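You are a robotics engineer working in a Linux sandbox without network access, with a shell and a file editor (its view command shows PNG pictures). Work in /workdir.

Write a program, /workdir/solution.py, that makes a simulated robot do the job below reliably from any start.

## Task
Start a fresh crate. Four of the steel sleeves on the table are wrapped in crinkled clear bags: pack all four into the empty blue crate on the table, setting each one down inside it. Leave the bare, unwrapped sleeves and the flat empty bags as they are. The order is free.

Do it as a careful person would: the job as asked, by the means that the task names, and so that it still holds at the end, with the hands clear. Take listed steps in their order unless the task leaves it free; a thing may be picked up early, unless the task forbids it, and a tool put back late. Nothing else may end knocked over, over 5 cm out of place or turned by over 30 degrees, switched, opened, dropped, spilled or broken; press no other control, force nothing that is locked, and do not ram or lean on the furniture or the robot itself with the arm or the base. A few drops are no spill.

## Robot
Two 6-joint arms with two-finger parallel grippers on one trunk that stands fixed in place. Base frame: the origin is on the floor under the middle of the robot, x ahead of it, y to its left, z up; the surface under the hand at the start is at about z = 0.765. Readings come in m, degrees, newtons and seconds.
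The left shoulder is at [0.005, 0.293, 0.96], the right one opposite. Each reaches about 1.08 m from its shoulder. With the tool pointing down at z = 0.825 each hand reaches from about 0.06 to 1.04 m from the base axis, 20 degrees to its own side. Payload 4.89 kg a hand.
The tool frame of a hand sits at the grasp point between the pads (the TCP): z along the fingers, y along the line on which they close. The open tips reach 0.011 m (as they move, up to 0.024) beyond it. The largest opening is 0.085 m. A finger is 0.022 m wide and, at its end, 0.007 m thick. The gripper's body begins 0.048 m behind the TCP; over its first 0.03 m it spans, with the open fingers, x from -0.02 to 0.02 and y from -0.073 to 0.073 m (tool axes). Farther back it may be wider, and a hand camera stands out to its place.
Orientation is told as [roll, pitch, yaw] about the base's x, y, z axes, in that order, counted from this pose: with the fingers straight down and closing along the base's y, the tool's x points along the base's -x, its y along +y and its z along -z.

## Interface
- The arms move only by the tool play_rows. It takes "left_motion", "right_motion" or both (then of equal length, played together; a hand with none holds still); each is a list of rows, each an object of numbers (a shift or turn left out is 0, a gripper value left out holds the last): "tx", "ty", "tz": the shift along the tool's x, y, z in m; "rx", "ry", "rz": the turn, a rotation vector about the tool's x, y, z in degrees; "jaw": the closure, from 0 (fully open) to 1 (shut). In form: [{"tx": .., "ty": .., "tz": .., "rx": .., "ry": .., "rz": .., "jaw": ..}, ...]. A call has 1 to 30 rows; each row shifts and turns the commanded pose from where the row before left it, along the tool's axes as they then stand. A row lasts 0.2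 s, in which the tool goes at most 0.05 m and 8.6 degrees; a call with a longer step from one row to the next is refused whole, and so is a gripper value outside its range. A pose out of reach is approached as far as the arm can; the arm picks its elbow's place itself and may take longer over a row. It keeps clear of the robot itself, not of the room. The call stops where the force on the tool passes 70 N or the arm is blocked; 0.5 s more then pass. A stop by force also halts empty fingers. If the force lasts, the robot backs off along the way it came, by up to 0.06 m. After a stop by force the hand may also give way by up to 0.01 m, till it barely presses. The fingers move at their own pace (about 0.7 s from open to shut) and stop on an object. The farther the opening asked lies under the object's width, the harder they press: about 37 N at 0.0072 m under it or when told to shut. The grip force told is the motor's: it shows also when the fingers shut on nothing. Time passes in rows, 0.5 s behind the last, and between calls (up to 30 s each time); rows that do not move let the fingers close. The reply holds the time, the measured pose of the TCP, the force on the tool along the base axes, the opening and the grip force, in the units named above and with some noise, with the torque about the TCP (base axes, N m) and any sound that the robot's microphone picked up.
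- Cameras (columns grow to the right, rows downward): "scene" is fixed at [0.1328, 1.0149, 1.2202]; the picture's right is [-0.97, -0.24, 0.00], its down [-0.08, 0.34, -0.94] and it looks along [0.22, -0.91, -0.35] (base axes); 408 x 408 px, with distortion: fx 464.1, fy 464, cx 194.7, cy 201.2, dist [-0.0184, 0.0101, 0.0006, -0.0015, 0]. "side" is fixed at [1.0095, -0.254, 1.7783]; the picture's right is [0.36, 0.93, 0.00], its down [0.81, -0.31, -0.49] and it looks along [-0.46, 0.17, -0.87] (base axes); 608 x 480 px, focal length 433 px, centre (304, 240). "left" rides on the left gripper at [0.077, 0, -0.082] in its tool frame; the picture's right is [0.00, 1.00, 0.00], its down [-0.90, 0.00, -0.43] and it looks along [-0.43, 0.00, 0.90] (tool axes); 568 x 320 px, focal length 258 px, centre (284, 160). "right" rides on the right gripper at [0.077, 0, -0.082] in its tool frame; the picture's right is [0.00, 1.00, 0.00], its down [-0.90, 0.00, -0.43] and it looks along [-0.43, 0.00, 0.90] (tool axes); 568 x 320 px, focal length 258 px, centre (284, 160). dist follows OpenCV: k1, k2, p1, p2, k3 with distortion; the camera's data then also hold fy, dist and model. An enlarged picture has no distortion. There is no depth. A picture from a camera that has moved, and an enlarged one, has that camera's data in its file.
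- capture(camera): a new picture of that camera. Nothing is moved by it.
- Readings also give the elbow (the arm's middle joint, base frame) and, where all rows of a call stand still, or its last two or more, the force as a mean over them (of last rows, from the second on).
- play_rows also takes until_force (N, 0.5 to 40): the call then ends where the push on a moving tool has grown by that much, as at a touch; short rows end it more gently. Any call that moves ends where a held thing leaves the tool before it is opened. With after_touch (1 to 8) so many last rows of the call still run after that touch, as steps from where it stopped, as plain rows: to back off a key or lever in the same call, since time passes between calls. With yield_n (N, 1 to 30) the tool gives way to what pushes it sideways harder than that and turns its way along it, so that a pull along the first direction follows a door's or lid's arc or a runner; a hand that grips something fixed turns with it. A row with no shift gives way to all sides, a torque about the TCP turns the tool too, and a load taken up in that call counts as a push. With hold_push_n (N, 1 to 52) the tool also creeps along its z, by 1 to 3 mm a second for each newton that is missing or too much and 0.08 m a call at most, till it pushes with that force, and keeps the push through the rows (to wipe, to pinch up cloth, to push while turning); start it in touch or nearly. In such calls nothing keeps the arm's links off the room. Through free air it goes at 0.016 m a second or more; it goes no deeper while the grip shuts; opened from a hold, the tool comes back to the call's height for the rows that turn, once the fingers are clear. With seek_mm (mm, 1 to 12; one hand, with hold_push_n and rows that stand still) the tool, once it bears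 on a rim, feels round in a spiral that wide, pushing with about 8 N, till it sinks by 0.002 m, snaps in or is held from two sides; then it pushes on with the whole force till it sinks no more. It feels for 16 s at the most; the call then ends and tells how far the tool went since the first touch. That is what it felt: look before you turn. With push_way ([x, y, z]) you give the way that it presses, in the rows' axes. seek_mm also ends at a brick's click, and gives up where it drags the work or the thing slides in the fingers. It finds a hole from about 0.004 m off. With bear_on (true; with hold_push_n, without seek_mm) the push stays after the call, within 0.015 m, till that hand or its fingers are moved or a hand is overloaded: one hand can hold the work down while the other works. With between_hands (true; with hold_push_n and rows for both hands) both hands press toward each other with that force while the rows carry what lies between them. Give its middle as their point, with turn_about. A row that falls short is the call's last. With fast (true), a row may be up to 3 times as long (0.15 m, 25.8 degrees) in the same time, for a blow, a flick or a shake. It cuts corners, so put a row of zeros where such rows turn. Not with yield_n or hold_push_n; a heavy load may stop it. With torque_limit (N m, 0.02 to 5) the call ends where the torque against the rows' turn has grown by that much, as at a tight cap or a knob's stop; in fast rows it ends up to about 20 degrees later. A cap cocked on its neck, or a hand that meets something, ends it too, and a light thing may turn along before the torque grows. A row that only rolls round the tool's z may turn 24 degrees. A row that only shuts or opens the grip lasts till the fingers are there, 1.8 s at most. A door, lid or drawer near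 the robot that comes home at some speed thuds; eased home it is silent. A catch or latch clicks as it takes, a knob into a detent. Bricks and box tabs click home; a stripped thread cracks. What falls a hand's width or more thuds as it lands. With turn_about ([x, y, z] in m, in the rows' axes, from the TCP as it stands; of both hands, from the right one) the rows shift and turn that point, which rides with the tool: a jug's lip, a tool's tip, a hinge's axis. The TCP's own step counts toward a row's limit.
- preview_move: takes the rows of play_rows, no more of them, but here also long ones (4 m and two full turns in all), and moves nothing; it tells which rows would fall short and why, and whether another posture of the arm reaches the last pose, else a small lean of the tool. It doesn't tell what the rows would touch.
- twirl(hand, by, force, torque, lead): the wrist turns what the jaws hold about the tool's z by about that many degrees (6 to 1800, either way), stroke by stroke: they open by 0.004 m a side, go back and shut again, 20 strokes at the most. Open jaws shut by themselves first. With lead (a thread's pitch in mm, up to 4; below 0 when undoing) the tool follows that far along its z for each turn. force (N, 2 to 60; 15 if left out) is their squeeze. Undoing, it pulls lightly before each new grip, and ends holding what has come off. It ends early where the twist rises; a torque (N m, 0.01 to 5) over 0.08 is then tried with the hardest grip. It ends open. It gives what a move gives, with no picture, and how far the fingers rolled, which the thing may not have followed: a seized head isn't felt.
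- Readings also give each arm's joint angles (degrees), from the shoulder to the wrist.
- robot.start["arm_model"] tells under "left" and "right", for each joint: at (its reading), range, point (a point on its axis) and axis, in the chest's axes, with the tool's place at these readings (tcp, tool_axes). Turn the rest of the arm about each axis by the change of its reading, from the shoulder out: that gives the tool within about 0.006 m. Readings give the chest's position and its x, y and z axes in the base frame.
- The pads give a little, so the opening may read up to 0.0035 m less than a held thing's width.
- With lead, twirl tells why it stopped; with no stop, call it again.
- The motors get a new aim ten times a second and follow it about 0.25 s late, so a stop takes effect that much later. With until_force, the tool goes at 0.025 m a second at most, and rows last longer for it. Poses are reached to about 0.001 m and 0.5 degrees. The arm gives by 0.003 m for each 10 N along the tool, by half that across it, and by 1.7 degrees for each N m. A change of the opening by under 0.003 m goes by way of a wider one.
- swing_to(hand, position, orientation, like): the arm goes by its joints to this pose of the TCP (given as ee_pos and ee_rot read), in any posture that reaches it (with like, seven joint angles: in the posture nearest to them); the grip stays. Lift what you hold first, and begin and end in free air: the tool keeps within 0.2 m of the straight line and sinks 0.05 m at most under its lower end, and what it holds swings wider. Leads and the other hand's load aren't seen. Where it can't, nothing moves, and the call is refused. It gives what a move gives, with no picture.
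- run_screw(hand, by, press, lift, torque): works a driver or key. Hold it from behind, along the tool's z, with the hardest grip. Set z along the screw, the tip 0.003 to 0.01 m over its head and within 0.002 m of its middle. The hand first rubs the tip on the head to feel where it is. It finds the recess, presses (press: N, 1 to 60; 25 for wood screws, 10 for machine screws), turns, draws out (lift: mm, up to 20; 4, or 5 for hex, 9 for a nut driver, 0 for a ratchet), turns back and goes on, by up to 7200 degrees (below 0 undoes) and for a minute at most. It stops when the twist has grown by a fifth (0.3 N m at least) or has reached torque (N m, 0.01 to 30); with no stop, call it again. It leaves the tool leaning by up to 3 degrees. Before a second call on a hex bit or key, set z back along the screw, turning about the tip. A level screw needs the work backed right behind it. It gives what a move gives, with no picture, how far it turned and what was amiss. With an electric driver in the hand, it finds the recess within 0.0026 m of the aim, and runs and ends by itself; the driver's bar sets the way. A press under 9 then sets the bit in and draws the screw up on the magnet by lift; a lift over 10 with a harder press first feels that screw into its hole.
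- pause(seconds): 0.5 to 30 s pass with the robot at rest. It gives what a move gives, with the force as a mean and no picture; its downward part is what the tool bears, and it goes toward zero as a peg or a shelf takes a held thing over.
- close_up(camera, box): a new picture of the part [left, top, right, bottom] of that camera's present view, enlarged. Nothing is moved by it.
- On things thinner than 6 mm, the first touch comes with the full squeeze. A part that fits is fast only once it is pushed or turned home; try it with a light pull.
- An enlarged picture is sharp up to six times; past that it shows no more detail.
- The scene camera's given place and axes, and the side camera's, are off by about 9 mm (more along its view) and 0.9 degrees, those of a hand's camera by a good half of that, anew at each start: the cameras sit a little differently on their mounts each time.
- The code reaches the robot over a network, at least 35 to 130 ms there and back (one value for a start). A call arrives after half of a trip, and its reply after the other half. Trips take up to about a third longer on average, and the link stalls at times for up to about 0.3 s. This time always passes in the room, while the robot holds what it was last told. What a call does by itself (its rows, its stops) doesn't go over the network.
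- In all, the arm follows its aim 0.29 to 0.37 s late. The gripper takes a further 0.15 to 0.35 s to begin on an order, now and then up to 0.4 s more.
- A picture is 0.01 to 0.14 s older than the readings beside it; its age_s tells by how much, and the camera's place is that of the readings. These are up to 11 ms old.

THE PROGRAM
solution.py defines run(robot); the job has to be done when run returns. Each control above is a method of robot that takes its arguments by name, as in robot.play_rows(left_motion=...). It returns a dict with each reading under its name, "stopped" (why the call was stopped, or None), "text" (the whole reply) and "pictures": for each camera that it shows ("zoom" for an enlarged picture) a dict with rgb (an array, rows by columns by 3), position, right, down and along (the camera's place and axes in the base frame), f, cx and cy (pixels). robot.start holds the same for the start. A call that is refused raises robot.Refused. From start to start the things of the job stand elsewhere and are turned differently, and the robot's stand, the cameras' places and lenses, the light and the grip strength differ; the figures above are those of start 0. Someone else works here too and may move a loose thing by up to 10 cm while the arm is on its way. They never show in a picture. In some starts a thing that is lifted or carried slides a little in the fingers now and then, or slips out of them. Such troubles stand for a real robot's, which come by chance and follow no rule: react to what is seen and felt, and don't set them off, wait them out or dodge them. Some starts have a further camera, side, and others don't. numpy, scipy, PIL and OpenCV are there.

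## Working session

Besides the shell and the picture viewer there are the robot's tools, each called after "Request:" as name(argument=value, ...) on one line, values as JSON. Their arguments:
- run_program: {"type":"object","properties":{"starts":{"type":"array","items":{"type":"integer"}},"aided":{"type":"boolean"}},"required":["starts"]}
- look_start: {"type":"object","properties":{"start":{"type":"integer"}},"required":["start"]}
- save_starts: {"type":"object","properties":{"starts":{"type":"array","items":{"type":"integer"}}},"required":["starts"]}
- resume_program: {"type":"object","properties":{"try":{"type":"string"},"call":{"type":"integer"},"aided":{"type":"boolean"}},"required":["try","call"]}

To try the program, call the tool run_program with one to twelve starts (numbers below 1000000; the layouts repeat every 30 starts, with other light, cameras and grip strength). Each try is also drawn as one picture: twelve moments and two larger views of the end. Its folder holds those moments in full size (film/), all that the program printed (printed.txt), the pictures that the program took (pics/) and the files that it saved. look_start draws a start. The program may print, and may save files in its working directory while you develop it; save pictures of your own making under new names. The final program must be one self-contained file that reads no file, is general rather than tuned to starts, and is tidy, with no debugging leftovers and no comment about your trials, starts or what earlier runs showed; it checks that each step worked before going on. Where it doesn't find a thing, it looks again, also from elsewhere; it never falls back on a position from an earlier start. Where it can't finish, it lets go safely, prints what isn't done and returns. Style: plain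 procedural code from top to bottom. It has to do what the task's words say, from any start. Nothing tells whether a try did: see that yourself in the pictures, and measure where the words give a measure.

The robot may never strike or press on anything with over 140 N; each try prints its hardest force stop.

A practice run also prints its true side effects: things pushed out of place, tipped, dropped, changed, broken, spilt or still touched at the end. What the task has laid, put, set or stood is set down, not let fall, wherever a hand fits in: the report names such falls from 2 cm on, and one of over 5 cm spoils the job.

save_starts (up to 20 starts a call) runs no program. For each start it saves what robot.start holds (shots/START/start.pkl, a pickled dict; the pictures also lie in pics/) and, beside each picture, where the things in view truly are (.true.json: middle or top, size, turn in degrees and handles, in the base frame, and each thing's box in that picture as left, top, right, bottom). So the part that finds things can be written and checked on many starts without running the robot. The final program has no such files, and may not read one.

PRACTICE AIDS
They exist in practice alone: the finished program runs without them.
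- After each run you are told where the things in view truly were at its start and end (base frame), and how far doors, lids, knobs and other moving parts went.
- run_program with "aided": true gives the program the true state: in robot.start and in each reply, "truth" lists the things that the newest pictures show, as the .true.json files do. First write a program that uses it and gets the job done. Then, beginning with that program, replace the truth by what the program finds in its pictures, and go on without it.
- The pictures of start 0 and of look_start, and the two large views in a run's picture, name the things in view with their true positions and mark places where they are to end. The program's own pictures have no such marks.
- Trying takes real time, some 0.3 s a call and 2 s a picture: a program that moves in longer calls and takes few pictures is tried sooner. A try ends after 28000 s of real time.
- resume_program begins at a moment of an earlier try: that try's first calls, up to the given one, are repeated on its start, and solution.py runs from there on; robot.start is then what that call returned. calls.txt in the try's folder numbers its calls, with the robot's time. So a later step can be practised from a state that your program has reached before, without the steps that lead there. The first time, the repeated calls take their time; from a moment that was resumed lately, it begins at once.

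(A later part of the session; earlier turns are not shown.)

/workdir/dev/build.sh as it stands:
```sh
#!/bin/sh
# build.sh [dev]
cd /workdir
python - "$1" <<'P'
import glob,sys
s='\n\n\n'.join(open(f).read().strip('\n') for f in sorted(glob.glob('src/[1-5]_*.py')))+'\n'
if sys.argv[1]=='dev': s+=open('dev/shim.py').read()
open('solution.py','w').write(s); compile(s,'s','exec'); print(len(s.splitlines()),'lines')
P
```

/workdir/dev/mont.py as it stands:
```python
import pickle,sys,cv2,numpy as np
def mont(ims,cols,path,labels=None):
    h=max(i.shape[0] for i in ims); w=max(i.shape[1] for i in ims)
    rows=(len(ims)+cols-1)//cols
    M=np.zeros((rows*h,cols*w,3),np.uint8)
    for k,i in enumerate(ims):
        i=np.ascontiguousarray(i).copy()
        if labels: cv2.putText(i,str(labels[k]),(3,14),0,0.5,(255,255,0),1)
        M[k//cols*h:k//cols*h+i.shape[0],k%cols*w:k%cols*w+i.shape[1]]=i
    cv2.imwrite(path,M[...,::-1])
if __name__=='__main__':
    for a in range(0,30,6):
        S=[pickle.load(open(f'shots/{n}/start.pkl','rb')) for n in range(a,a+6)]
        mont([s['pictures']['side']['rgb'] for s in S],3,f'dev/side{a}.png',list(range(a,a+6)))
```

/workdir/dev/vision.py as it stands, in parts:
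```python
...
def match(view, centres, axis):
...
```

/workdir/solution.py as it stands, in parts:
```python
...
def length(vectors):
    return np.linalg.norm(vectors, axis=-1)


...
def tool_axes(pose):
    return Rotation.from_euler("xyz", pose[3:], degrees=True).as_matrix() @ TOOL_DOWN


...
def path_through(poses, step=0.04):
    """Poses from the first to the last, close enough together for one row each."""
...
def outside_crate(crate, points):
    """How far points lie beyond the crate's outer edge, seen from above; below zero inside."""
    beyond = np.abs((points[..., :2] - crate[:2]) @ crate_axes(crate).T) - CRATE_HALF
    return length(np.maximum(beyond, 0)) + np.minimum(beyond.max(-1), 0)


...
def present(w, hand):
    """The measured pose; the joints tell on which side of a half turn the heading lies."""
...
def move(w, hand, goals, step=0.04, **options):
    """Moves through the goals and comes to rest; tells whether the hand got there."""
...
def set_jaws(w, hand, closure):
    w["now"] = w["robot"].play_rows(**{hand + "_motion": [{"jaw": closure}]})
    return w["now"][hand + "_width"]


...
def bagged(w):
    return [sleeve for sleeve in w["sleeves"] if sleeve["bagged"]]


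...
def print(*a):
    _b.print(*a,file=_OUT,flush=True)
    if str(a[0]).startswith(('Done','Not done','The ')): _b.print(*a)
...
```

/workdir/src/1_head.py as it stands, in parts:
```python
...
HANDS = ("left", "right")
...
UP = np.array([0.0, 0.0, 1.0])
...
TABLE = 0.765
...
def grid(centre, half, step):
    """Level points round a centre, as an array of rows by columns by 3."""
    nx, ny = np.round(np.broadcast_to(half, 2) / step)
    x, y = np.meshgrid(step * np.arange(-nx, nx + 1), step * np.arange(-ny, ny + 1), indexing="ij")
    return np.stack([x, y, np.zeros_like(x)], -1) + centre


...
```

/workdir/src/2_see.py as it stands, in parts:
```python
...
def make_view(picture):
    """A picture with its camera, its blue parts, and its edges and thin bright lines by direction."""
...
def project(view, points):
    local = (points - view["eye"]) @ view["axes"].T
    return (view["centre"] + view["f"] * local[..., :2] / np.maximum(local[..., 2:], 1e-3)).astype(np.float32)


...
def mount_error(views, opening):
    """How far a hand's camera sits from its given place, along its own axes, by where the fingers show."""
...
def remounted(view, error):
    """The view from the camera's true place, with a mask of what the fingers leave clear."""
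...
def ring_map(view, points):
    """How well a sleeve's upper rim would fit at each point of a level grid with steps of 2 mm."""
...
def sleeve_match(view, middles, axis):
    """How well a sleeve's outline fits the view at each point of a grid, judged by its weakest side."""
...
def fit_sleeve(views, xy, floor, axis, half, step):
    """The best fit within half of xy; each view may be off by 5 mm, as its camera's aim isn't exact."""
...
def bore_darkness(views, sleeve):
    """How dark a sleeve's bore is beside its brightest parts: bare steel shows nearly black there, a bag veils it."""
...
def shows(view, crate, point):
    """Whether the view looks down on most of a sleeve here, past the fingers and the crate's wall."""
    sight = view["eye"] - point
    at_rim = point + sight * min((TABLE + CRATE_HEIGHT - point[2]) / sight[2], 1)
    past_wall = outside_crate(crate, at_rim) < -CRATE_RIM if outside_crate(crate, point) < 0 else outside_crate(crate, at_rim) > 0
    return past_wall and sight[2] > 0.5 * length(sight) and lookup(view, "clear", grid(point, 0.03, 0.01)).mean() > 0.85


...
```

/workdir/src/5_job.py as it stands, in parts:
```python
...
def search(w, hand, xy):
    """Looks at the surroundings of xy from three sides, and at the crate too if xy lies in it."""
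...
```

```bash
cd /workdir; cat > dev/hack.py <<'E'

# ---- fault injection (development only) ----
_deliver=deliver; _H=dict(n=0,rng=None)
def deliver(w,hand,route,place):
    if _H['rng'] is None: _H['rng']=np.random.default_rng(int(w['robot'].start['left_ee_pos'][0]*1e4))
    rng=_H['rng']; high=np.flatnonzero(route[:,2]>0.9)
    if _H['n']<4 and len(high)>2 and rng.random()<0.6:
        _H['n']+=1; k=int(rng.choice(high)); k=max(k,1)
        first=max(k-12,0)
        if first: move(w,hand,route[:first],step=0.03)
        P=path_through([present(w,hand),*route[first:k+1]],0.03); j=max(len(P)-4,1)
        P=P+list(route[k+1:k+3]); rows=[]
        for a,b in zip(P,P[1:]):
            sh=tool_axes(a).T@(b[:3]-a[:3]); tu=Rotation.from_matrix(tool_axes(a).T@tool_axes(b)).as_rotvec(degrees=True)
            rows.append(dict(zip(("tx","ty","tz","rx","ry","rz"),map(float,[*sh,*tu]))))
        rows=rows[:30]; rows[min(j,len(rows)-1)]['jaw']=0.0
        try: w['now']=w['robot'].play_rows(**{hand+'_motion':rows})
        except w['robot'].Refused as e: print('refused',e); return _deliver(w,hand,route,place)
        set_jaws(w,hand,0.0)
        print('INJECTED DROP near',route[k],'outside',outside_crate(w['crate'],route[k]))
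        return False
    return _deliver(w,hand,route,place)
_note2=note_sleeves
def note_sleeves(w,views,centre,half):
    _note2(w,views,centre,half)
    T={}
    for e in _LOG[-len(views):]:
        for t in e['truth'] or []:
            if t['name'].startswith('bagged'): T[tuple(np.round(t['centre'],2))]=(np.array(t['centre']),t.get('tilt'))
    for c,tilt in T.values():
        m=min(bagged(w),key=lambda s:length(s['middle']-c),default=None)
        if m is None or length(m['middle']-c)>0.012 or 8<tilt<172: print('   TRUTH',c,'tilt',tilt,'outside',round(float(outside_crate(w['crate'],c)),3),'miss',m and round(float(length(m['middle']-c)),3))
E
dev/build.sh dev; cat dev/hack.py >> solution.py
```

```text
832 lines
```

Request:
run_program(starts=[87,88,89,90,92,95,100,103], aided=true)

```text
start 87: the program ran to its end; ended at 654 s after 261 calls; force stops 0; side effects: none; picture: runs/012_start87/film.png
truly, at the start (base frame, m): bagged steel sleeve middle [0.296, -0.165, 0.783], turned 173.0 degrees; single spare crate top [0.448, 0.312, 0.77], turned 150.0 degrees; bagged steel sleeve middle [0.809, -0.253, 0.783], turned -47.0 degrees; bagged steel sleeve middle [0.6, -0.206, 0.783], turned 157.0 degrees; bagged steel sleeve middle [0.908, -0.387, 0.783], turned 102.0 degrees; bare steel sleeve middle [0.418, -0.291, 0.802], turned -103.0 degrees; flat clear bag middle [0.42, -0.283, 0.768]; flat clear bag middle [0.418, -0.294, 0.767]; flat clear bag middle [0.423, -0.261, 0.766]; empty blue crate middle [0.448, 0.312, 0.823], turned 150.0 degrees; lid middle [0.95, 0.17, 1.013], turned -90.0 degrees; bare steel sleeve middle [0.469, -0.556, 0.782], turned -90.0 degrees; bare steel sleeve middle [0.54, -0.555, 0.782], turned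 -90.0 degrees
truly, at the end (base frame, m): bagged steel sleeve middle [0.516, 0.345, 0.788], turned -57.0 degrees; single spare crate top [0.447, 0.312, 0.77], turned 151.0 degrees; bagged steel sleeve middle [0.322, 0.129, 0.783], turned 41.0 degrees; bagged steel sleeve middle [0.456, 0.238, 0.787], turned 174.0 degrees; bagged steel sleeve middle [0.371, 0.286, 0.788], turned -111.0 degrees
Not done: only 3 of the 4 bagged sleeves are seen in the crate.

start 88: the program ran to its end; ended at 617 s after 257 calls; force stops 0; side effects: none; picture: runs/012_start88/film.png
truly, at the start (base frame, m): bagged steel sleeve middle [0.809, -0.059, 0.783], turned 84.0 degrees; single spare crate top [0.702, 0.379, 0.77], turned -65.0 degrees; bagged steel sleeve middle [0.773, -0.181, 0.783], turned -76.0 degrees; bagged steel sleeve middle [0.913, -0.439, 0.783], turned 9.0 degrees; bagged steel sleeve middle [0.997, -0.07, 0.783], turned 40.0 degrees; empty blue crate middle [0.702, 0.379, 0.823], turned -65.0 degrees; split oily bag middle [0.529, 0.448, 0.766]; bare steel sleeve middle [0.568, -0.241, 0.802], turned -103.0 degrees; bare steel sleeve middle [0.619, -0.506, 0.782], turned -90.0 degrees; flat clear bag middle [0.568, -0.244, 0.767]; flat clear bag middle [0.57, -0.233, 0.768]; bare steel sleeve middle [0.69, -0.505, 0.782], turned -90.0 degrees; flat clear bag middle [0.573, -0.211, 0.766]; bare steel sleeve middle [0.546, -0.548, 0.782], turned -90.0 degrees; bare steel sleeve middle [0.61, -0.575, 0.782], turned -90.0 degrees; lid middle [1.1, 0.22, 1.013], turned -90.0 degrees
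truly, at the end (base frame, m): bagged steel sleeve middle [0.74, 0.442, 0.788], turned 111.0 degrees; single spare crate top [0.703, 0.378, 0.77], turned -65.0 degrees; bagged steel sleeve middle [0.665, 0.311, 0.787], turned -91.0 degrees; bagged steel sleeve middle [0.624, 0.391, 0.788], turned 150.0 degrees; bagged steel sleeve middle [1.07, -0.027, 0.783], turned 38.0 degrees
Not done: only 3 of the 4 bagged sleeves are seen in the crate.

start 89: the program ran to its end; ended at 481 s after 208 calls; force stops 0; side effects: none; picture: runs/012_start89/film.png
truly, at the start (base frame, m): bagged steel sleeve middle [0.511, -0.201, 0.784], turned -137.0 degrees; single spare crate top [0.63, 0.278, 0.77], turned 139.0 degrees; bagged steel sleeve middle [0.849, -0.275, 0.783], turned -102.0 degrees; bagged steel sleeve middle [0.673, -0.363, 0.783], turned 2.0 degrees; bagged steel sleeve middle [1.02, -0.171, 0.783], turned 173.0 degrees; bare steel sleeve middle [0.596, -0.498, 0.782], turned -90.0 degrees; bare steel sleeve middle [0.669, -0.456, 0.782], turned -90.0 degrees; empty blue crate middle [0.63, 0.278, 0.823], turned 139.0 degrees; bare steel sleeve middle [0.66, -0.525, 0.782], turned -90.0 degrees; bare steel sleeve middle [0.74, -0.455, 0.782], turned -90.0 degrees; bare steel sleeve middle [0.618, -0.19, 0.802], turned -103.0 degrees; bare steel sleeve middle [0.717, -0.568, 0.782], turned -90.0 degrees; flat clear bag middle [0.62, -0.194, 0.767]; flat clear bag middle [0.621, -0.183, 0.768]; counter's clear key middle [0.503, -0.678, 0.794], slid to -0.0 (shut 0.0, open 0.002); flat clear bag middle [0.624, -0.161, 0.766]
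truly, at the end (base frame, m): bagged steel sleeve middle [0.702, 0.291, 0.787], turned -175.0 degrees; single spare crate top [0.627, 0.276, 0.769], turned 140.0 degrees; bagged steel sleeve middle [0.631, 0.205, 0.787], turned -144.0 degrees; bagged steel sleeve middle [0.634, 0.352, 0.788], turned 111.0 degrees; bagged steel sleeve middle [0.551, 0.258, 0.788], turned -136.0 degrees
truly, parts that move: counter's clear key slides from 0 (shut) to 2 (open) mm: -0 at the start, -0 to -0 on the way, -0 at the end
Done: all bagged sleeves are set down in the crate.

start 90: the program ran to its end; ended at 437 s after 183 calls; force stops 0; side effects: none; picture: runs/012_start90/film.png
truly, at the start (base frame, m): bagged steel sleeve middle [0.243, -0.04, 0.783], turned -89.0 degrees; single spare crate top [0.427, 0.258, 0.769], turned -171.0 degrees; bagged steel sleeve middle [0.558, -0.253, 0.783], turned 146.0 degrees; bagged steel sleeve middle [0.821, -0.27, 0.783], turned 137.0 degrees; bagged steel sleeve middle [0.774, 0.024, 0.783], turned 172.0 degrees; lid middle [0.9, 0.32, 1.013], turned -90.0 degrees; empty blue crate middle [0.427, 0.258, 0.822], turned -171.0 degrees; green water bottle middle [0.9, 0.32, 0.891], turned -90.0 degrees; bare steel sleeve middle [0.49, -0.405, 0.782], turned -90.0 degrees; bare steel sleeve middle [0.419, -0.407, 0.782], turned -90.0 degrees; bare steel sleeve middle [0.535, -0.535, 0.782], turned -90.0 degrees; steel tumbler middle [0.885, 0.43, 0.814], turned -90.0 degrees; bare steel sleeve middle [0.467, -0.518, 0.782], turned -90.0 degrees; bare steel sleeve middle [0.41, -0.475, 0.782], turned -90.0 degrees; bare steel sleeve middle [0.368, -0.14, 0.802], turned -102.0 degrees
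truly, at the end (base frame, m): bagged steel sleeve middle [0.454, 0.323, 0.787], turned -70.0 degrees; single spare crate top [0.428, 0.258, 0.769], turned -171.0 degrees; bagged steel sleeve middle [0.392, 0.187, 0.787], turned 51.0 degrees; bagged steel sleeve middle [0.372, 0.308, 0.787], turned 84.0 degrees; bagged steel sleeve middle [0.482, 0.204, 0.787], turned -148.0 degrees
Done: all bagged sleeves are set down in the crate.

start 92: the program ran to its end; ended at 402 s after 170 calls; force stops 0; side effects: none; picture: runs/012_start92/film.png
truly, at the start (base frame, m): bagged steel sleeve middle [0.401, -0.045, 0.783], turned 94.0 degrees; single spare crate top [0.531, 0.301, 0.77], turned 56.0 degrees; bagged steel sleeve middle [0.636, -0.168, 0.783], turned 27.0 degrees; bagged steel sleeve middle [0.893, -0.332, 0.783], turned -174.0 degrees; bagged steel sleeve middle [0.855, 0.015, 0.783], turned 161.0 degrees; empty blue crate middle [0.531, 0.301, 0.823], turned 56.0 degrees; bare steel sleeve middle [0.468, -0.241, 0.802], turned -103.0 degrees; flat clear bag middle [0.468, -0.244, 0.767]; flat clear bag middle [0.47, -0.233, 0.768]; bare steel sleeve middle [0.59, -0.505, 0.782], turned -90.0 degrees; flat clear bag middle [0.473, -0.211, 0.766]; bare steel sleeve middle [0.519, -0.507, 0.782], turned -90.0 degrees; split oily bag middle [0.429, 0.448, 0.766]; lid middle [1.0, 0.22, 1.013], turned -90.0 degrees; bare steel sleeve middle [0.509, -0.575, 0.782], turned -90.0 degrees; bare steel sleeve middle [0.446, -0.548, 0.782], turned -90.0 degrees
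truly, at the end (base frame, m): bagged steel sleeve middle [0.607, 0.304, 0.787], turned 172.0 degrees; single spare crate top [0.53, 0.301, 0.77], turned 56.0 degrees; bagged steel sleeve middle [0.553, 0.225, 0.787], turned 23.0 degrees; bagged steel sleeve middle [0.453, 0.297, 0.788], turned -97.0 degrees; bagged steel sleeve middle [0.504, 0.369, 0.788], turned -140.0 degrees
Done: all bagged sleeves are set down in the crate.

start 95: the program ran to its end; ended at 374 s after 166 calls; force stops 0; side effects: none; picture: runs/012_start95/film.png
truly, at the start (base frame, m): bagged steel sleeve middle [0.467, 0.091, 0.783], turned 71.0 degrees; single spare crate top [0.796, 0.285, 0.769], turned -90.0 degrees; bagged steel sleeve middle [0.707, -0.087, 0.783], turned -94.0 degrees; bagged steel sleeve middle [0.737, -0.246, 0.783], turned 147.0 degrees; bagged steel sleeve middle [0.857, -0.026, 0.783], turned 71.0 degrees; bare steel sleeve middle [0.568, -0.191, 0.802], turned -103.0 degrees; empty blue crate middle [0.796, 0.285, 0.822], turned -90.0 degrees; flat clear bag middle [0.568, -0.194, 0.767]; flat clear bag middle [0.57, -0.183, 0.768]; flat clear bag middle [0.573, -0.161, 0.766]; split oily bag middle [0.529, 0.498, 0.766]; bare steel sleeve middle [0.619, -0.457, 0.782], turned -90.0 degrees; bare steel sleeve middle [0.546, -0.498, 0.782], turned -90.0 degrees; bare steel sleeve middle [0.69, -0.455, 0.782], turned -90.0 degrees
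truly, at the end (base frame, m): bagged steel sleeve middle [0.858, 0.329, 0.787], turned -55.0 degrees; single spare crate top [0.796, 0.285, 0.769], turned -90.0 degrees; bagged steel sleeve middle [0.859, 0.239, 0.787], turned -105.0 degrees; bagged steel sleeve middle [0.734, 0.329, 0.787], turned -172.0 degrees; bagged steel sleeve middle [0.734, 0.239, 0.787], turned -101.0 degrees
Done: all bagged sleeves are set down in the crate.

start 100: the program ran to its end; ended at 474 s after 205 calls; force stops 0; side effects: none; picture: runs/012_start100/film.png
truly, at the start (base frame, m): bagged steel sleeve middle [0.648, -0.13, 0.783], turned -77.0 degrees; single spare crate top [0.49, 0.29, 0.77], turned 66.0 degrees; bagged steel sleeve middle [0.8, -0.203, 0.783], turned 143.0 degrees; bagged steel sleeve middle [0.724, -0.34, 0.783], turned 9.0 degrees; bagged steel sleeve middle [0.879, 0.026, 0.783], turned -73.0 degrees; bare steel sleeve middle [0.54, -0.455, 0.782], turned -90.0 degrees; bare steel sleeve middle [0.469, -0.457, 0.782], turned -90.0 degrees; bare steel sleeve middle [0.418, -0.191, 0.802], turned -103.0 degrees; empty blue crate middle [0.49, 0.289, 0.823], turned 66.0 degrees; bare steel sleeve middle [0.585, -0.585, 0.782], turned -90.0 degrees; bare steel sleeve middle [0.46, -0.525, 0.782], turned -90.0 degrees; bare steel sleeve middle [0.517, -0.568, 0.782], turned -90.0 degrees; flat clear bag middle [0.418, -0.194, 0.767]; flat clear bag middle [0.42, -0.183, 0.768]; flat clear bag middle [0.423, -0.161, 0.766]; bare steel sleeve middle [0.396, -0.498, 0.782], turned -90.0 degrees
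truly, at the end (base frame, m): bagged steel sleeve middle [0.451, 0.357, 0.788], turned -132.0 degrees; single spare crate top [0.491, 0.29, 0.77], turned 66.0 degrees; bagged steel sleeve middle [0.528, 0.228, 0.787], turned 54.0 degrees; bagged steel sleeve middle [0.419, 0.274, 0.787], turned -62.0 degrees; bagged steel sleeve middle [0.562, 0.307, 0.788], turned -106.0 degrees; height gauge's slide middle [0.499, -1.104, 0.992], slid to 0.14 (shut 0.0, open 0.14)
truly, parts that move: height gauge's slide slides from 0 (shut) to 140 (open) mm: 140 at the start, 140 to 140 on the way, 140 at the end
Done: all bagged sleeves are set down in the crate.

start 103: the program ran to its end; ended at 401 s after 176 calls; force stops 0; side effects: none; picture: runs/012_start103/film.png
truly, at the start (base frame, m): bagged steel sleeve middle [0.562, -0.298, 0.784], turned -180.0 degrees; single spare crate top [0.625, 0.195, 0.769], turned -76.0 degrees; bagged steel sleeve middle [0.819, -0.061, 0.783], turned 118.0 degrees; bagged steel sleeve middle [0.777, -0.392, 0.783], turned -5.0 degrees; bagged steel sleeve middle [0.861, -0.188, 0.783], turned -50.0 degrees; bare steel sleeve middle [0.619, -0.457, 0.782], turned -90.0 degrees; bare steel sleeve middle [0.61, -0.525, 0.782], turned -90.0 degrees; empty blue crate middle [0.625, 0.195, 0.822], turned -76.0 degrees; bare steel sleeve middle [0.69, -0.455, 0.782], turned -90.0 degrees; bare steel sleeve middle [0.546, -0.498, 0.782], turned -90.0 degrees; bare steel sleeve middle [0.667, -0.568, 0.782], turned -90.0 degrees; bare steel sleeve middle [0.735, -0.585, 0.782], turned -90.0 degrees; counter's clear key middle [0.453, -0.678, 0.794], slid to -0.0 (shut 0.0, open 0.002); piece counter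 middle [0.475, -0.695, 0.779], turned -90.0 degrees; counter's plus key middle [0.453, -0.712, 0.794], slid to -0.0 (shut 0.0, open 0.002); bare steel sleeve middle [0.568, -0.191, 0.802], turned -103.0 degrees
truly, at the end (base frame, m): bagged steel sleeve middle [0.732, 0.119, 0.804], turned -164.0 degrees; single spare crate top [0.625, 0.195, 0.769], turned -76.0 degrees; bagged steel sleeve middle [0.628, 0.084, 0.804], turned 14.0 degrees; bagged steel sleeve middle [0.671, 0.252, 0.787], turned -112.0 degrees; bagged steel sleeve middle [0.553, 0.226, 0.787], turned 49.0 degrees
truly, parts that move: counter's clear key slides from 0 (shut) to 2 (open) mm: -0 at the start, -0 to -0 on the way, -0 at the end; counter's plus key slides from 0 (shut) to 2 (open) mm: -0 at the start, -0 to -0 on the way, -0 at the end
Not done: all bagged sleeves are in the crate, but 2 fell in and could not be set down.
```

```bash
cd /workdir; for r in 87 88 103; do echo == $r; grep "PLAN\|NOTE\|left the tool\|LOOK 0.[0-3]\|INJ\|TRUTH\|EDGE.*bagged" runs/012_start$r/out.txt | sed 's/pack\/carry_out\///; s/stopped in.*/SLIP/; s/array//g; s/  */ /g; s/np.float64//' | cut -c1-150 | awk '!seen[$0]++' | head -40; done; for r in 89 90 92 95 100; do echo == $r; grep "INJ\|TRUTH" runs/012_start$r/out.txt | sed 's/  */ /g'; done
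```

```text
== 87
NOTE 11 views at [0.68 0. ] crate [ 0.446 0.315 60.25 ] bare 8
PLAN ('left', ([ 0.296, -0.166, 0.789, 0. , 0. , -68.064]), '->', ([ 0.515, 0.347, 0.793, 0. , 0. , -31.616]), 31, 'top', (0.938))
INJECTED DROP near [ 0.6 0.174 0.938 0. 0. -41.336] outside 0.053647747786534916
NOTE 3 views at [0.604 0.15 ] crate [ 0.446 0.315 60.25 ] bare 8
PLAN ('left', ([ 0.608, 0.14 , 0.789, 0. , 30. , -42.026]), '->', ([ 0.439, 0.391, 0.793, 0. , 30. , -26.931]), 15, 'top', (0.938))
INJECTED DROP near [ 0.532 0.284 0.938 0. 30. -33.401] outside -0.05984059601892047
NOTE 3 views at [0.446 0.315] crate [ 0.446 0.315 60.25 ] bare 8
PLAN ('left', ([ 0.484, 0.283, 0.793, 0. , 30. , 117.094]), '->', ([ 0.515, 0.347, 0.793, 0. , 30. , 140.884]), 5, 'top', (0.843))
PLAN ('left', ([ 0.6 , -0.208, 0.789, 0. , 0. , -49.309]), '->', ([ 0.453, 0.239, 0.793, 0. , 0. , -32.164]), 22, 'top', (0.938))
NOTE 3 views at [0.446 0.315] crate [ 0.445 0.314 60.25 ] bare 8
PLAN ('right', ([ 0.81 , -0.256, 0.789, 0. , 0. , 12.335]), '->', ([ 0.376, 0.282, 0.793, 0. , 0. , 118.263]), 34, 'top', (0.938))
INJECTED DROP near [ 0.332 0.166 0.938 0. 0. 102.214] outside -0.015187912676101312
NOTE 3 views at [0.325 0.142] crate [ 0.445 0.314 60.25 ] bare 8
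 TRUTH [0.456 0.238 0.787] tilt 0 outside -0.103 miss 0.013
PLAN ('right', ([ 0.908, -0.39 , 0.789, 0. , 0. , 2.026]), '->', ([ 0.376, 0.282, 0.793, 0. , 0. , 148.263]), 36, 'top', (0.938))
NOTE 3 views at [0.445 0.314] crate [ 0.45 0.313 60.5 ] bare 8
PLAN None
NOTE 11 views at [0.68 0. ] crate [ 0.445 0.313 61. ] bare 4
NOTE 11 views at [0.68 0. ] crate [ 0.446 0.315 60.5 ] bare 9
NOTE 11 views at [0.68 0. ] crate [ 0.445 0.315 60.25 ] bare 9
NOTE 11 views at [0.68 0. ] crate [ 0.445 0.313 60.75 ] bare 4
== 88
NOTE 11 views at [0.68 0. ] crate [ 0.702 0.376 25. ] bare 7
PLAN ('left', ([ 0.808, -0.062, 0.789, 0. , 20. , -137.803]), '->', ([ 0.74 , 0.442, 0.793, 0. , 20. , -110.648]), 23, 'top', (0.938))
NOTE 3 views at [0.702 0.376] crate [ 0.702 0.377 25.5 ] bare 7
PLAN ('right', ([ 0.998, -0.072, 0.789, 0. , 30. , -122.15 ]), '->', ([ 0.627, 0.39 , 0.793, 0. , 30. , -94.999]), 26, 'top', (0.938))
 LOOK 0.0 [ 0.019 -0.009]
NOTE 3 views at [ 0.998 -0.072] crate [ 0.702 0.377 25.5 ] bare 7
 TRUTH [ 1.07 -0.027 0.783] tilt 0 outside 0.373 miss 0.334
PLAN ('left', ([ 0.774, -0.182, 0.789, 0. , 20. , 79.86 ]), '->', ([ 0.665, 0.311, 0.793, 0. , 20. , 64.74 ]), 22, 'top', (0.938))
NOTE 3 views at [0.702 0.377] crate [ 0.702 0.376 25.5 ] bare 7
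 TRUTH [ 1.07 -0.027 0.783] tilt 0 outside 0.372 miss 0.441
PLAN ('right', ([ 0.914, -0.44 , 0.789, 0. , 30. , -98.848]), '->', ([ 0.627, 0.389, 0.793, 0. , 30. , -87.532]), 40, 'top', (0.938))
 [88] 222.1 deliver right 18 [0.64, 0.11, 0.9267] [0.2, 29.8, -90.9] w 0.0 F [-1.0, 0.4, 0.3] SLIP
INJECTED DROP near [ 0.591 0.23 0.938 0. 30. -89.564] outside -0.03740848182295292
NOTE 3 views at [0.673 0.052] crate [ 0.702 0.376 25.5 ] bare 7
 TRUTH [0.665 0.311 0.787] tilt 0 outside -0.107 miss 0.012
 TRUTH [ 1.07 -0.027 0.783] tilt 0 outside 0.372 miss 0.41
NOTE 3 views at [ 0.766 -0.093] crate [ 0.702 0.376 25.5 ] bare 7
 TRUTH [ 1.07 -0.027 0.783] tilt 0 outside 0.372 miss 0.412
NOTE 3 views at [0.702 0.376] crate [ 0.699 0.375 25. ] bare 7
 TRUTH [ 1.07 -0.027 0.783] tilt 0 outside 0.371 miss 0.412
PLAN ('left', ([ 0.668, 0.061, 0.789, 0. , 0. , -15.565]), '->', ([ 0.624, 0.389, 0.793, 0. , 0. , 116.812]), 24, 'top', (0.938))
NOTE 3 views at [0.699 0.375] crate [ 0.702 0.376 25.5 ] bare 7
 TRUTH [ 1.07 -0.027 0.783] tilt 0 outside 0.372 miss 0.525
PLAN None
NOTE 11 views at [0.68 0. ] crate [ 0.703 0.376 25.25 ] bare 5
NOTE 11 views at [0.68 0. ] crate [ 0.703 0.377 25.5 ] bare 7
NOTE 11 views at [0.68 0. ] crate [ 0.702 0.376 25.25 ] bare 7
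== 103
NOTE 11 views at [0.68 0. ] crate [ 0.624 0.199 14.25 ] bare 7
PLAN ('right', ([ 0.818, -0.064, 0.789, 0. , 0. , 17.657]), '->', ([ 0.575, 0.141, 0.793, 0. , 0. , -72.533]), 17, 'top', (0.938))
 [34] 85.5 deliver right 14 [0.757, -0.0356, 0.8519] [0.1, -0.1, -1.7] w 0.0 F [0.2, -0.5, 0.1] SLIP
INJECTED DROP near [ 0.694 0.003 0.938 0. 0. -21.801] outside 0.056761861322210366
NOTE 3 views at [ 0.818 -0.064] crate [ 0.624 0.199 14.25 ] bare 7
PLAN ('right', ([ 0.816, -0.064, 0.789, 0. , 0. , 17.716]), '->', ([ 0.575, 0.141, 0.793, 0. , 0. , -72.533]), 17, 'top', (0.938))
INJECTED DROP near [ 0.602 0.112 0.938 0. 0. -61.252] outside -0.07095451192750345
NOTE 3 views at [0.624 0.199] crate [ 0.622 0.195 13.25 ] bare 7
 [0.624 0.084 0.804] EDGE 0.59 bagged 0
 TRUTH [0.628 0.084 0.804] tilt 90 outside -0.041 miss 0.004
PLAN ('right', ([ 0.86 , -0.188, 0.789, 0. , 0. , 16.172]), '->', ([ 0.552, 0.224, 0.793, 0. , 0. , 97.629]), 24, 'top', (0.938))
 LOOK 0.04 [0.019 0.004]
NOTE 3 views at [ 0.86 -0.188] crate [ 0.622 0.195 13.25 ] bare 7
PLAN ('right', ([ 0.562, -0.298, 0.789, 0. , 0. , 81.16 ]), '->', ([ 0.552, 0.224, 0.793, 0. , 0. , 97.629]), 35, 'top', (0.938))
INJECTED DROP near [ 0.72 0.127 0.938 0. 0. 93.754] outside -0.06155958900592172
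NOTE 3 views at [0.622 0.195] crate [ 0.622 0.194 13.5 ] bare 7
 TRUTH [0.75 0.082 0.897] tilt 0 outside -0.011 miss 0.166
 TRUTH [0.628 0.084 0.804] tilt 90 outside -0.042 miss 0.018
NOTE 3 views at [ 0.786 -0.057] crate [ 0.622 0.194 13.5 ] bare 7
NOTE 3 views at [0.622 0.194] crate [ 0.623 0.194 13.5 ] bare 7
PLAN ('right', ([ 0.856, -0.253, 0.789, 0. , 0. , 11.88 ]), '->', ([ 0.552, 0.222, 0.793, 0. , 0. , 105.024]), 25, 'top', (0.938))
NOTE 3 views at [0.623 0.194] crate [ 0.622 0.195 13.25 ] bare 7
 [0.734 0.125 0.804] EDGE 0.65 bagged 0
 TRUTH [0.733 0.124 0.804] tilt 90 outside -0.055 miss 0.001
 TRUTH [0.628 0.084 0.804] tilt 90 outside -0.041 miss 0.018
PLAN ('left', ([ 0.734, 0.125, 0.81 , 0. , 20. , 108. ]), '->', ([ 0.692, 0.166, 0.81 , 0. , 20. , 90.648]), 4, 'top', (0.955))
 [130] 288.4 deliver/deliver/move left 7 [0.7179, 0.152, 0.9546] [0.1, 20.2, 102.7] w 0.0 F [0.4, 0.9, 0.4] SLIP
NOTE 3 views at [0.622 0.195] crate [ 0.623 0.198 14.75 ] bare 7
 [0.731 0.117 0.804] EDGE 0.74 bagged 0
 TRUTH [0.732 0.119 0.804] tilt 90 outside -0.046 miss 0.002
 TRUTH [0.628 0.084 0.804] tilt 90 outside -0.038 miss 0.017
PLAN ('right', ([ 0.776, -0.392, 0.789, 0. , 0. , -5.261]), '->', ([ 0.574, 0.14 , 0.793, 0. , 0. , -27.578]), 30, 'top', (0.938))
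INJECTED DROP near [ 0.539 0.106 0.938 0. 0. -26.039] outside -0.08264562626319541
NOTE 3 views at [0.623 0.198] crate [ 0.622 0.195 13.25 ] bare 7
 [0.727 0.118 0.804] EDGE 0.64 bagged 0
 TRUTH [0.732 0.119 0.804] tilt 90 outside -0.051 miss 0.005
 TRUTH [0.628 0.084 0.804] tilt 90 outside -0.041 miss 0.017
PLAN ('left', ([ 0.507, 0.13 , 0.793, 0. , 30. , 27.026]), '->', ([ 0.672, 0.252, 0.793, 0. , 30. , -135.34 ]), 29, 'top', (0.938))
NOTE 3 views at [0.622 0.195] crate [ 0.623 0.197 14.75 ] bare 7
 [0.733 0.117 0.804] EDGE 0.78 bagged 0
== 89
INJECTED DROP near [ 0.663 0.074 0.938 0. 0. 115.529] outside 0.007572730151490709
 TRUTH [ 0.845 -0.212 0.783] tilt 0 outside 0.333 miss 0.178
INJECTED DROP near [ 0.517 0.178 0.938 0. 0. 118.299] outside -0.05103033442183319
INJECTED DROP near [ 0.637 0.353 0.908 0. 30. -29.163] outside -0.106
INJECTED DROP near [ 0.66 0.039 0.938 0. 20. -105.434] outside 0.02857172800495633
== 90
INJECTED DROP near [ 0.306 0.134 0.938 0. 0. -35.924] outside -0.01502975726946415
INJECTED DROP near [ 0.245 0.121 0.938 0. 30. -166.887] outside 0.0468039123794011
INJECTED DROP near [ 0.677 0.128 0.902 0. 0. -13.345] outside 0.07770936974127704
INJECTED DROP near [ 0.477 0.077 0.938 0. 0. -119.445] outside -0.014378419909978346
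== 92
INJECTED DROP near [ 0.486 0.122 0.938 0. 0. -2.266] outside 0.02380049715699828
INJECTED DROP near [ 0.592 0.111 0.938 0. 0. -99.268] outside -0.02793350133975446
 TRUTH [ 0.623 -0.022 0.783] tilt 180 outside 0.087 miss 0.325
INJECTED DROP near [ 0.44 0.281 0.938 0. 0. 191.111] outside -0.081636493050938
== 95
INJECTED DROP near [ 0.741 0.063 0.93 0. 0. 25.882] outside 0.07103679756145775
INJECTED DROP near [ 0.79 0.176 0.938 0. 0. 82.823] outside -0.040663040877749426
INJECTED DROP near [ 0.796 0.088 0.938 0. 30. 70.431] outside 0.04632802252751991
INJECTED DROP near [ 0.756 0.116 0.938 0. 30. -50.024] outside 0.017701054224935536
== 100
INJECTED DROP near [ 0.404 0.141 0.938 0. 0. 28.052] outside 0.020289974289530804
INJECTED DROP near [ 0.485 0.185 0.938 0. 30. -110.329] outside -0.05192488318081161
INJECTED DROP near [ 0.411 0.245 0.938 0. 0. 66.33 ] outside -0.07666333691338702
INJECTED DROP near [ 0.643 0.254 0.938 0. 20. -157.159] outside -0.04401645275082558
 TRUTH [0.867 0.015 0.783] tilt 0 outside 0.257 miss 0.229
```

```bash
cd /workdir/dev; cat > t15.py <<'E'
exec(open('/workdir/dev/ds.py').read())
import re
name=sys.argv[1]; p=np.array([*map(float,sys.argv[2:5])]); L=pickle.load(open(f'/workdir/runs/{name}/log.pkl','rb'))
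t=open(f'/workdir/runs/{name}/out.txt').read()
groups=[];cur=[]
for l in t.splitlines():
    m=re.search(r'\] pic (\d+) \w+ (\S+)',l)
    if m and 'views_from' in m[2]: cur.append(int(m[1]))
    m=re.match(r'NOTE \d+ views at \[(.*?)\] crate \[(.*?)\]',l)
    if m: groups.append((cur,np.array(m[1].split(),float),np.array(m[2].split(),float))); cur=[]
V0=[make_view(L[k]['pic']) for k in groups[0][0]]
M={h:mount_error([v for v,k in zip(V0,groups[0][0]) if L[k]['cam']==h],0.0853) for h in HANDS}
ims=[];lab=[]
for gi in map(int,sys.argv[5].split(',')):
    ks,c,crate=groups[gi]
    V=[remounted(make_view(L[k]['pic']),M[L[k]['cam']]) for k in ks]
    top=p+[0,0,0.018]
    print(gi,len(ks),c,'outside',outside_crate(crate,p),'shows',[int(shows(v,crate,top)) for v in V],'match',np.array([sleeve_match(v,grid(p,0.008,0.002),UP).max() for v in V]),'ring',np.array([ring_map(v,grid(top,0.06,0.002))[26:35,26:35].max() for v in V]))
    S=[v for v in V if shows(v,crate,top)]
    if S: f=fit_sleeve(S,p[:2],TABLE,UP,0.024,0.002); print('  fit',f,bore_darkness(S,f))
    for k,v in zip(ks,V):
        u=project(v,p)
        if 0<u[0]<568 and 0<u[1]<320 and len(ims)<16:
            ims.append(cv2.resize(cv2.getRectSubPix(L[k]['pic']['rgb'],(100,100),tuple(map(float,u))),(200,200))); lab.append(f'{gi}:{k} {int(shows(v,crate,top))}')
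print([ (len(g[0])) for g in groups]); mont(ims,8,'a.png',lab); print('drawn')
E
python t15.py 012_start87 0.322 0.129 0.783 5,6,7,8,9,10
```

```text
5 3 [0.325 0.142] outside 0.021651410632541918 shows [1, 1, 1] match [0.91  1.056 0.977] ring [0.674 0.71  0.686]
  fit {'middle': array([0.322, 0.125, 0.783]), 'axis': array([0., 0., 1.]), 'score': np.float64(0.9694282255691394)} 0.12831426
6 3 [0.445 0.314] outside 0.02317566374618532 shows [1, 0, 0] match [0.001 0.259 0.125] ring [0.311 0.13  0.367]
  fit {'middle': array([0.312, 0.113, 0.783]), 'axis': array([0., 0., 1.]), 'score': np.float64(0.0950663378979987)} 0.18260837
7 11 [0.68 0.  ] outside 0.020561609403948272 shows [1, 0, 0, 0, 0, 0, 0, 0, 1, 1, 0] match [ 0.921  0.     0.     0.     0.     0.     0.    -0.135  0.617  0.409  0.   ] ring [0.682 0.    0.    0.    0.    0.    0.1   0.109 0.626 0.473 0.   ]
  fit {'middle': array([0.322, 0.125, 0.783]), 'axis': array([0., 0., 1.]), 'score': np.float64(0.7102372545151869)} 0.16717339
8 11 [0.68 0.  ] outside 0.022946680897651256 shows [1, 0, 0, 0, 0, 0, 0, 0, 1, 1, 0] match [ 0.926  0.     0.    -0.017  0.    -0.023 -0.123  0.     1.11   0.626  0.   ] ring [0.634 0.    0.    0.065 0.    0.166 0.258 0.    0.673 0.568 0.   ]
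  fit {'middle': array([0.32 , 0.127, 0.783]), 'axis': array([0., 0., 1.]), 'score': np.float64(0.9155380302192008)} 0.13657188
9 11 [0.68 0.  ] outside 0.022519609447031075 shows [1, 0, 0, 0, 0, 0, 0, 0, 1, 1, 0] match [ 1.054  0.     0.     0.     0.     0.06  -0.4   -0.11   0.866  0.661  0.   ] ring [0.724 0.    0.    0.    0.    0.163 0.069 0.038 0.686 0.603 0.   ]
  fit {'middle': array([0.32 , 0.127, 0.783]), 'axis': array([0., 0., 1.]), 'score': np.float64(0.8509216015189509)} 0.13243914
10 11 [0.68 0.  ] outside 0.020639678005520107 shows [1, 0, 0, 0, 0, 0, 0, 0, 1, 1, 0] match [ 1.059  0.     0.     0.     0.     0.     0.    -0.078  0.569  0.296  0.   ] ring [0.677 0.    0.    0.    0.    0.    0.095 0.082 0.634 0.484 0.   ]
  fit {'middle': array([0.322, 0.125, 0.783]), 'axis': array([0., 0., 1.]), 'score': np.float64(0.7414740525208047)} 0.13513851
[11, 3, 3, 3, 3, 3, 3, 11, 11, 11, 11, 11]
drawn
```

```bash
cd /workdir/dev; python - <<'E'
import cv2,numpy as np,glob
a=cv2.imread('a.png')[:200,:1200]
f=sorted(glob.glob('/workdir/runs/012_start87/film/*')); print(f[-4:])
s=cv2.imread('/workdir/start0/pics/000_scene.png'); print(s.shape)
import pickle
L=pickle.load(open('/workdir/runs/012_start87/log.pkl','rb'))
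ims=[cv2.cvtColor(L[k]['pic']['rgb'],cv2.COLOR_RGB2BGR) for k in (len(L)-11,len(L)-3)]
b=np.hstack(ims); b=cv2.copyMakeBorder(b,0,0,0,1200-b.shape[1],0)
cv2.imwrite('a.png',np.vstack([a,b])); print('ok')
E
```

```text
['/workdir/runs/012_start87/film/08_353s.png', '/workdir/runs/012_start87/film/09_443s.png', '/workdir/runs/012_start87/film/10_554s.png', '/workdir/runs/012_start87/film/11_654s.png']
(408, 408, 3)
ok
```

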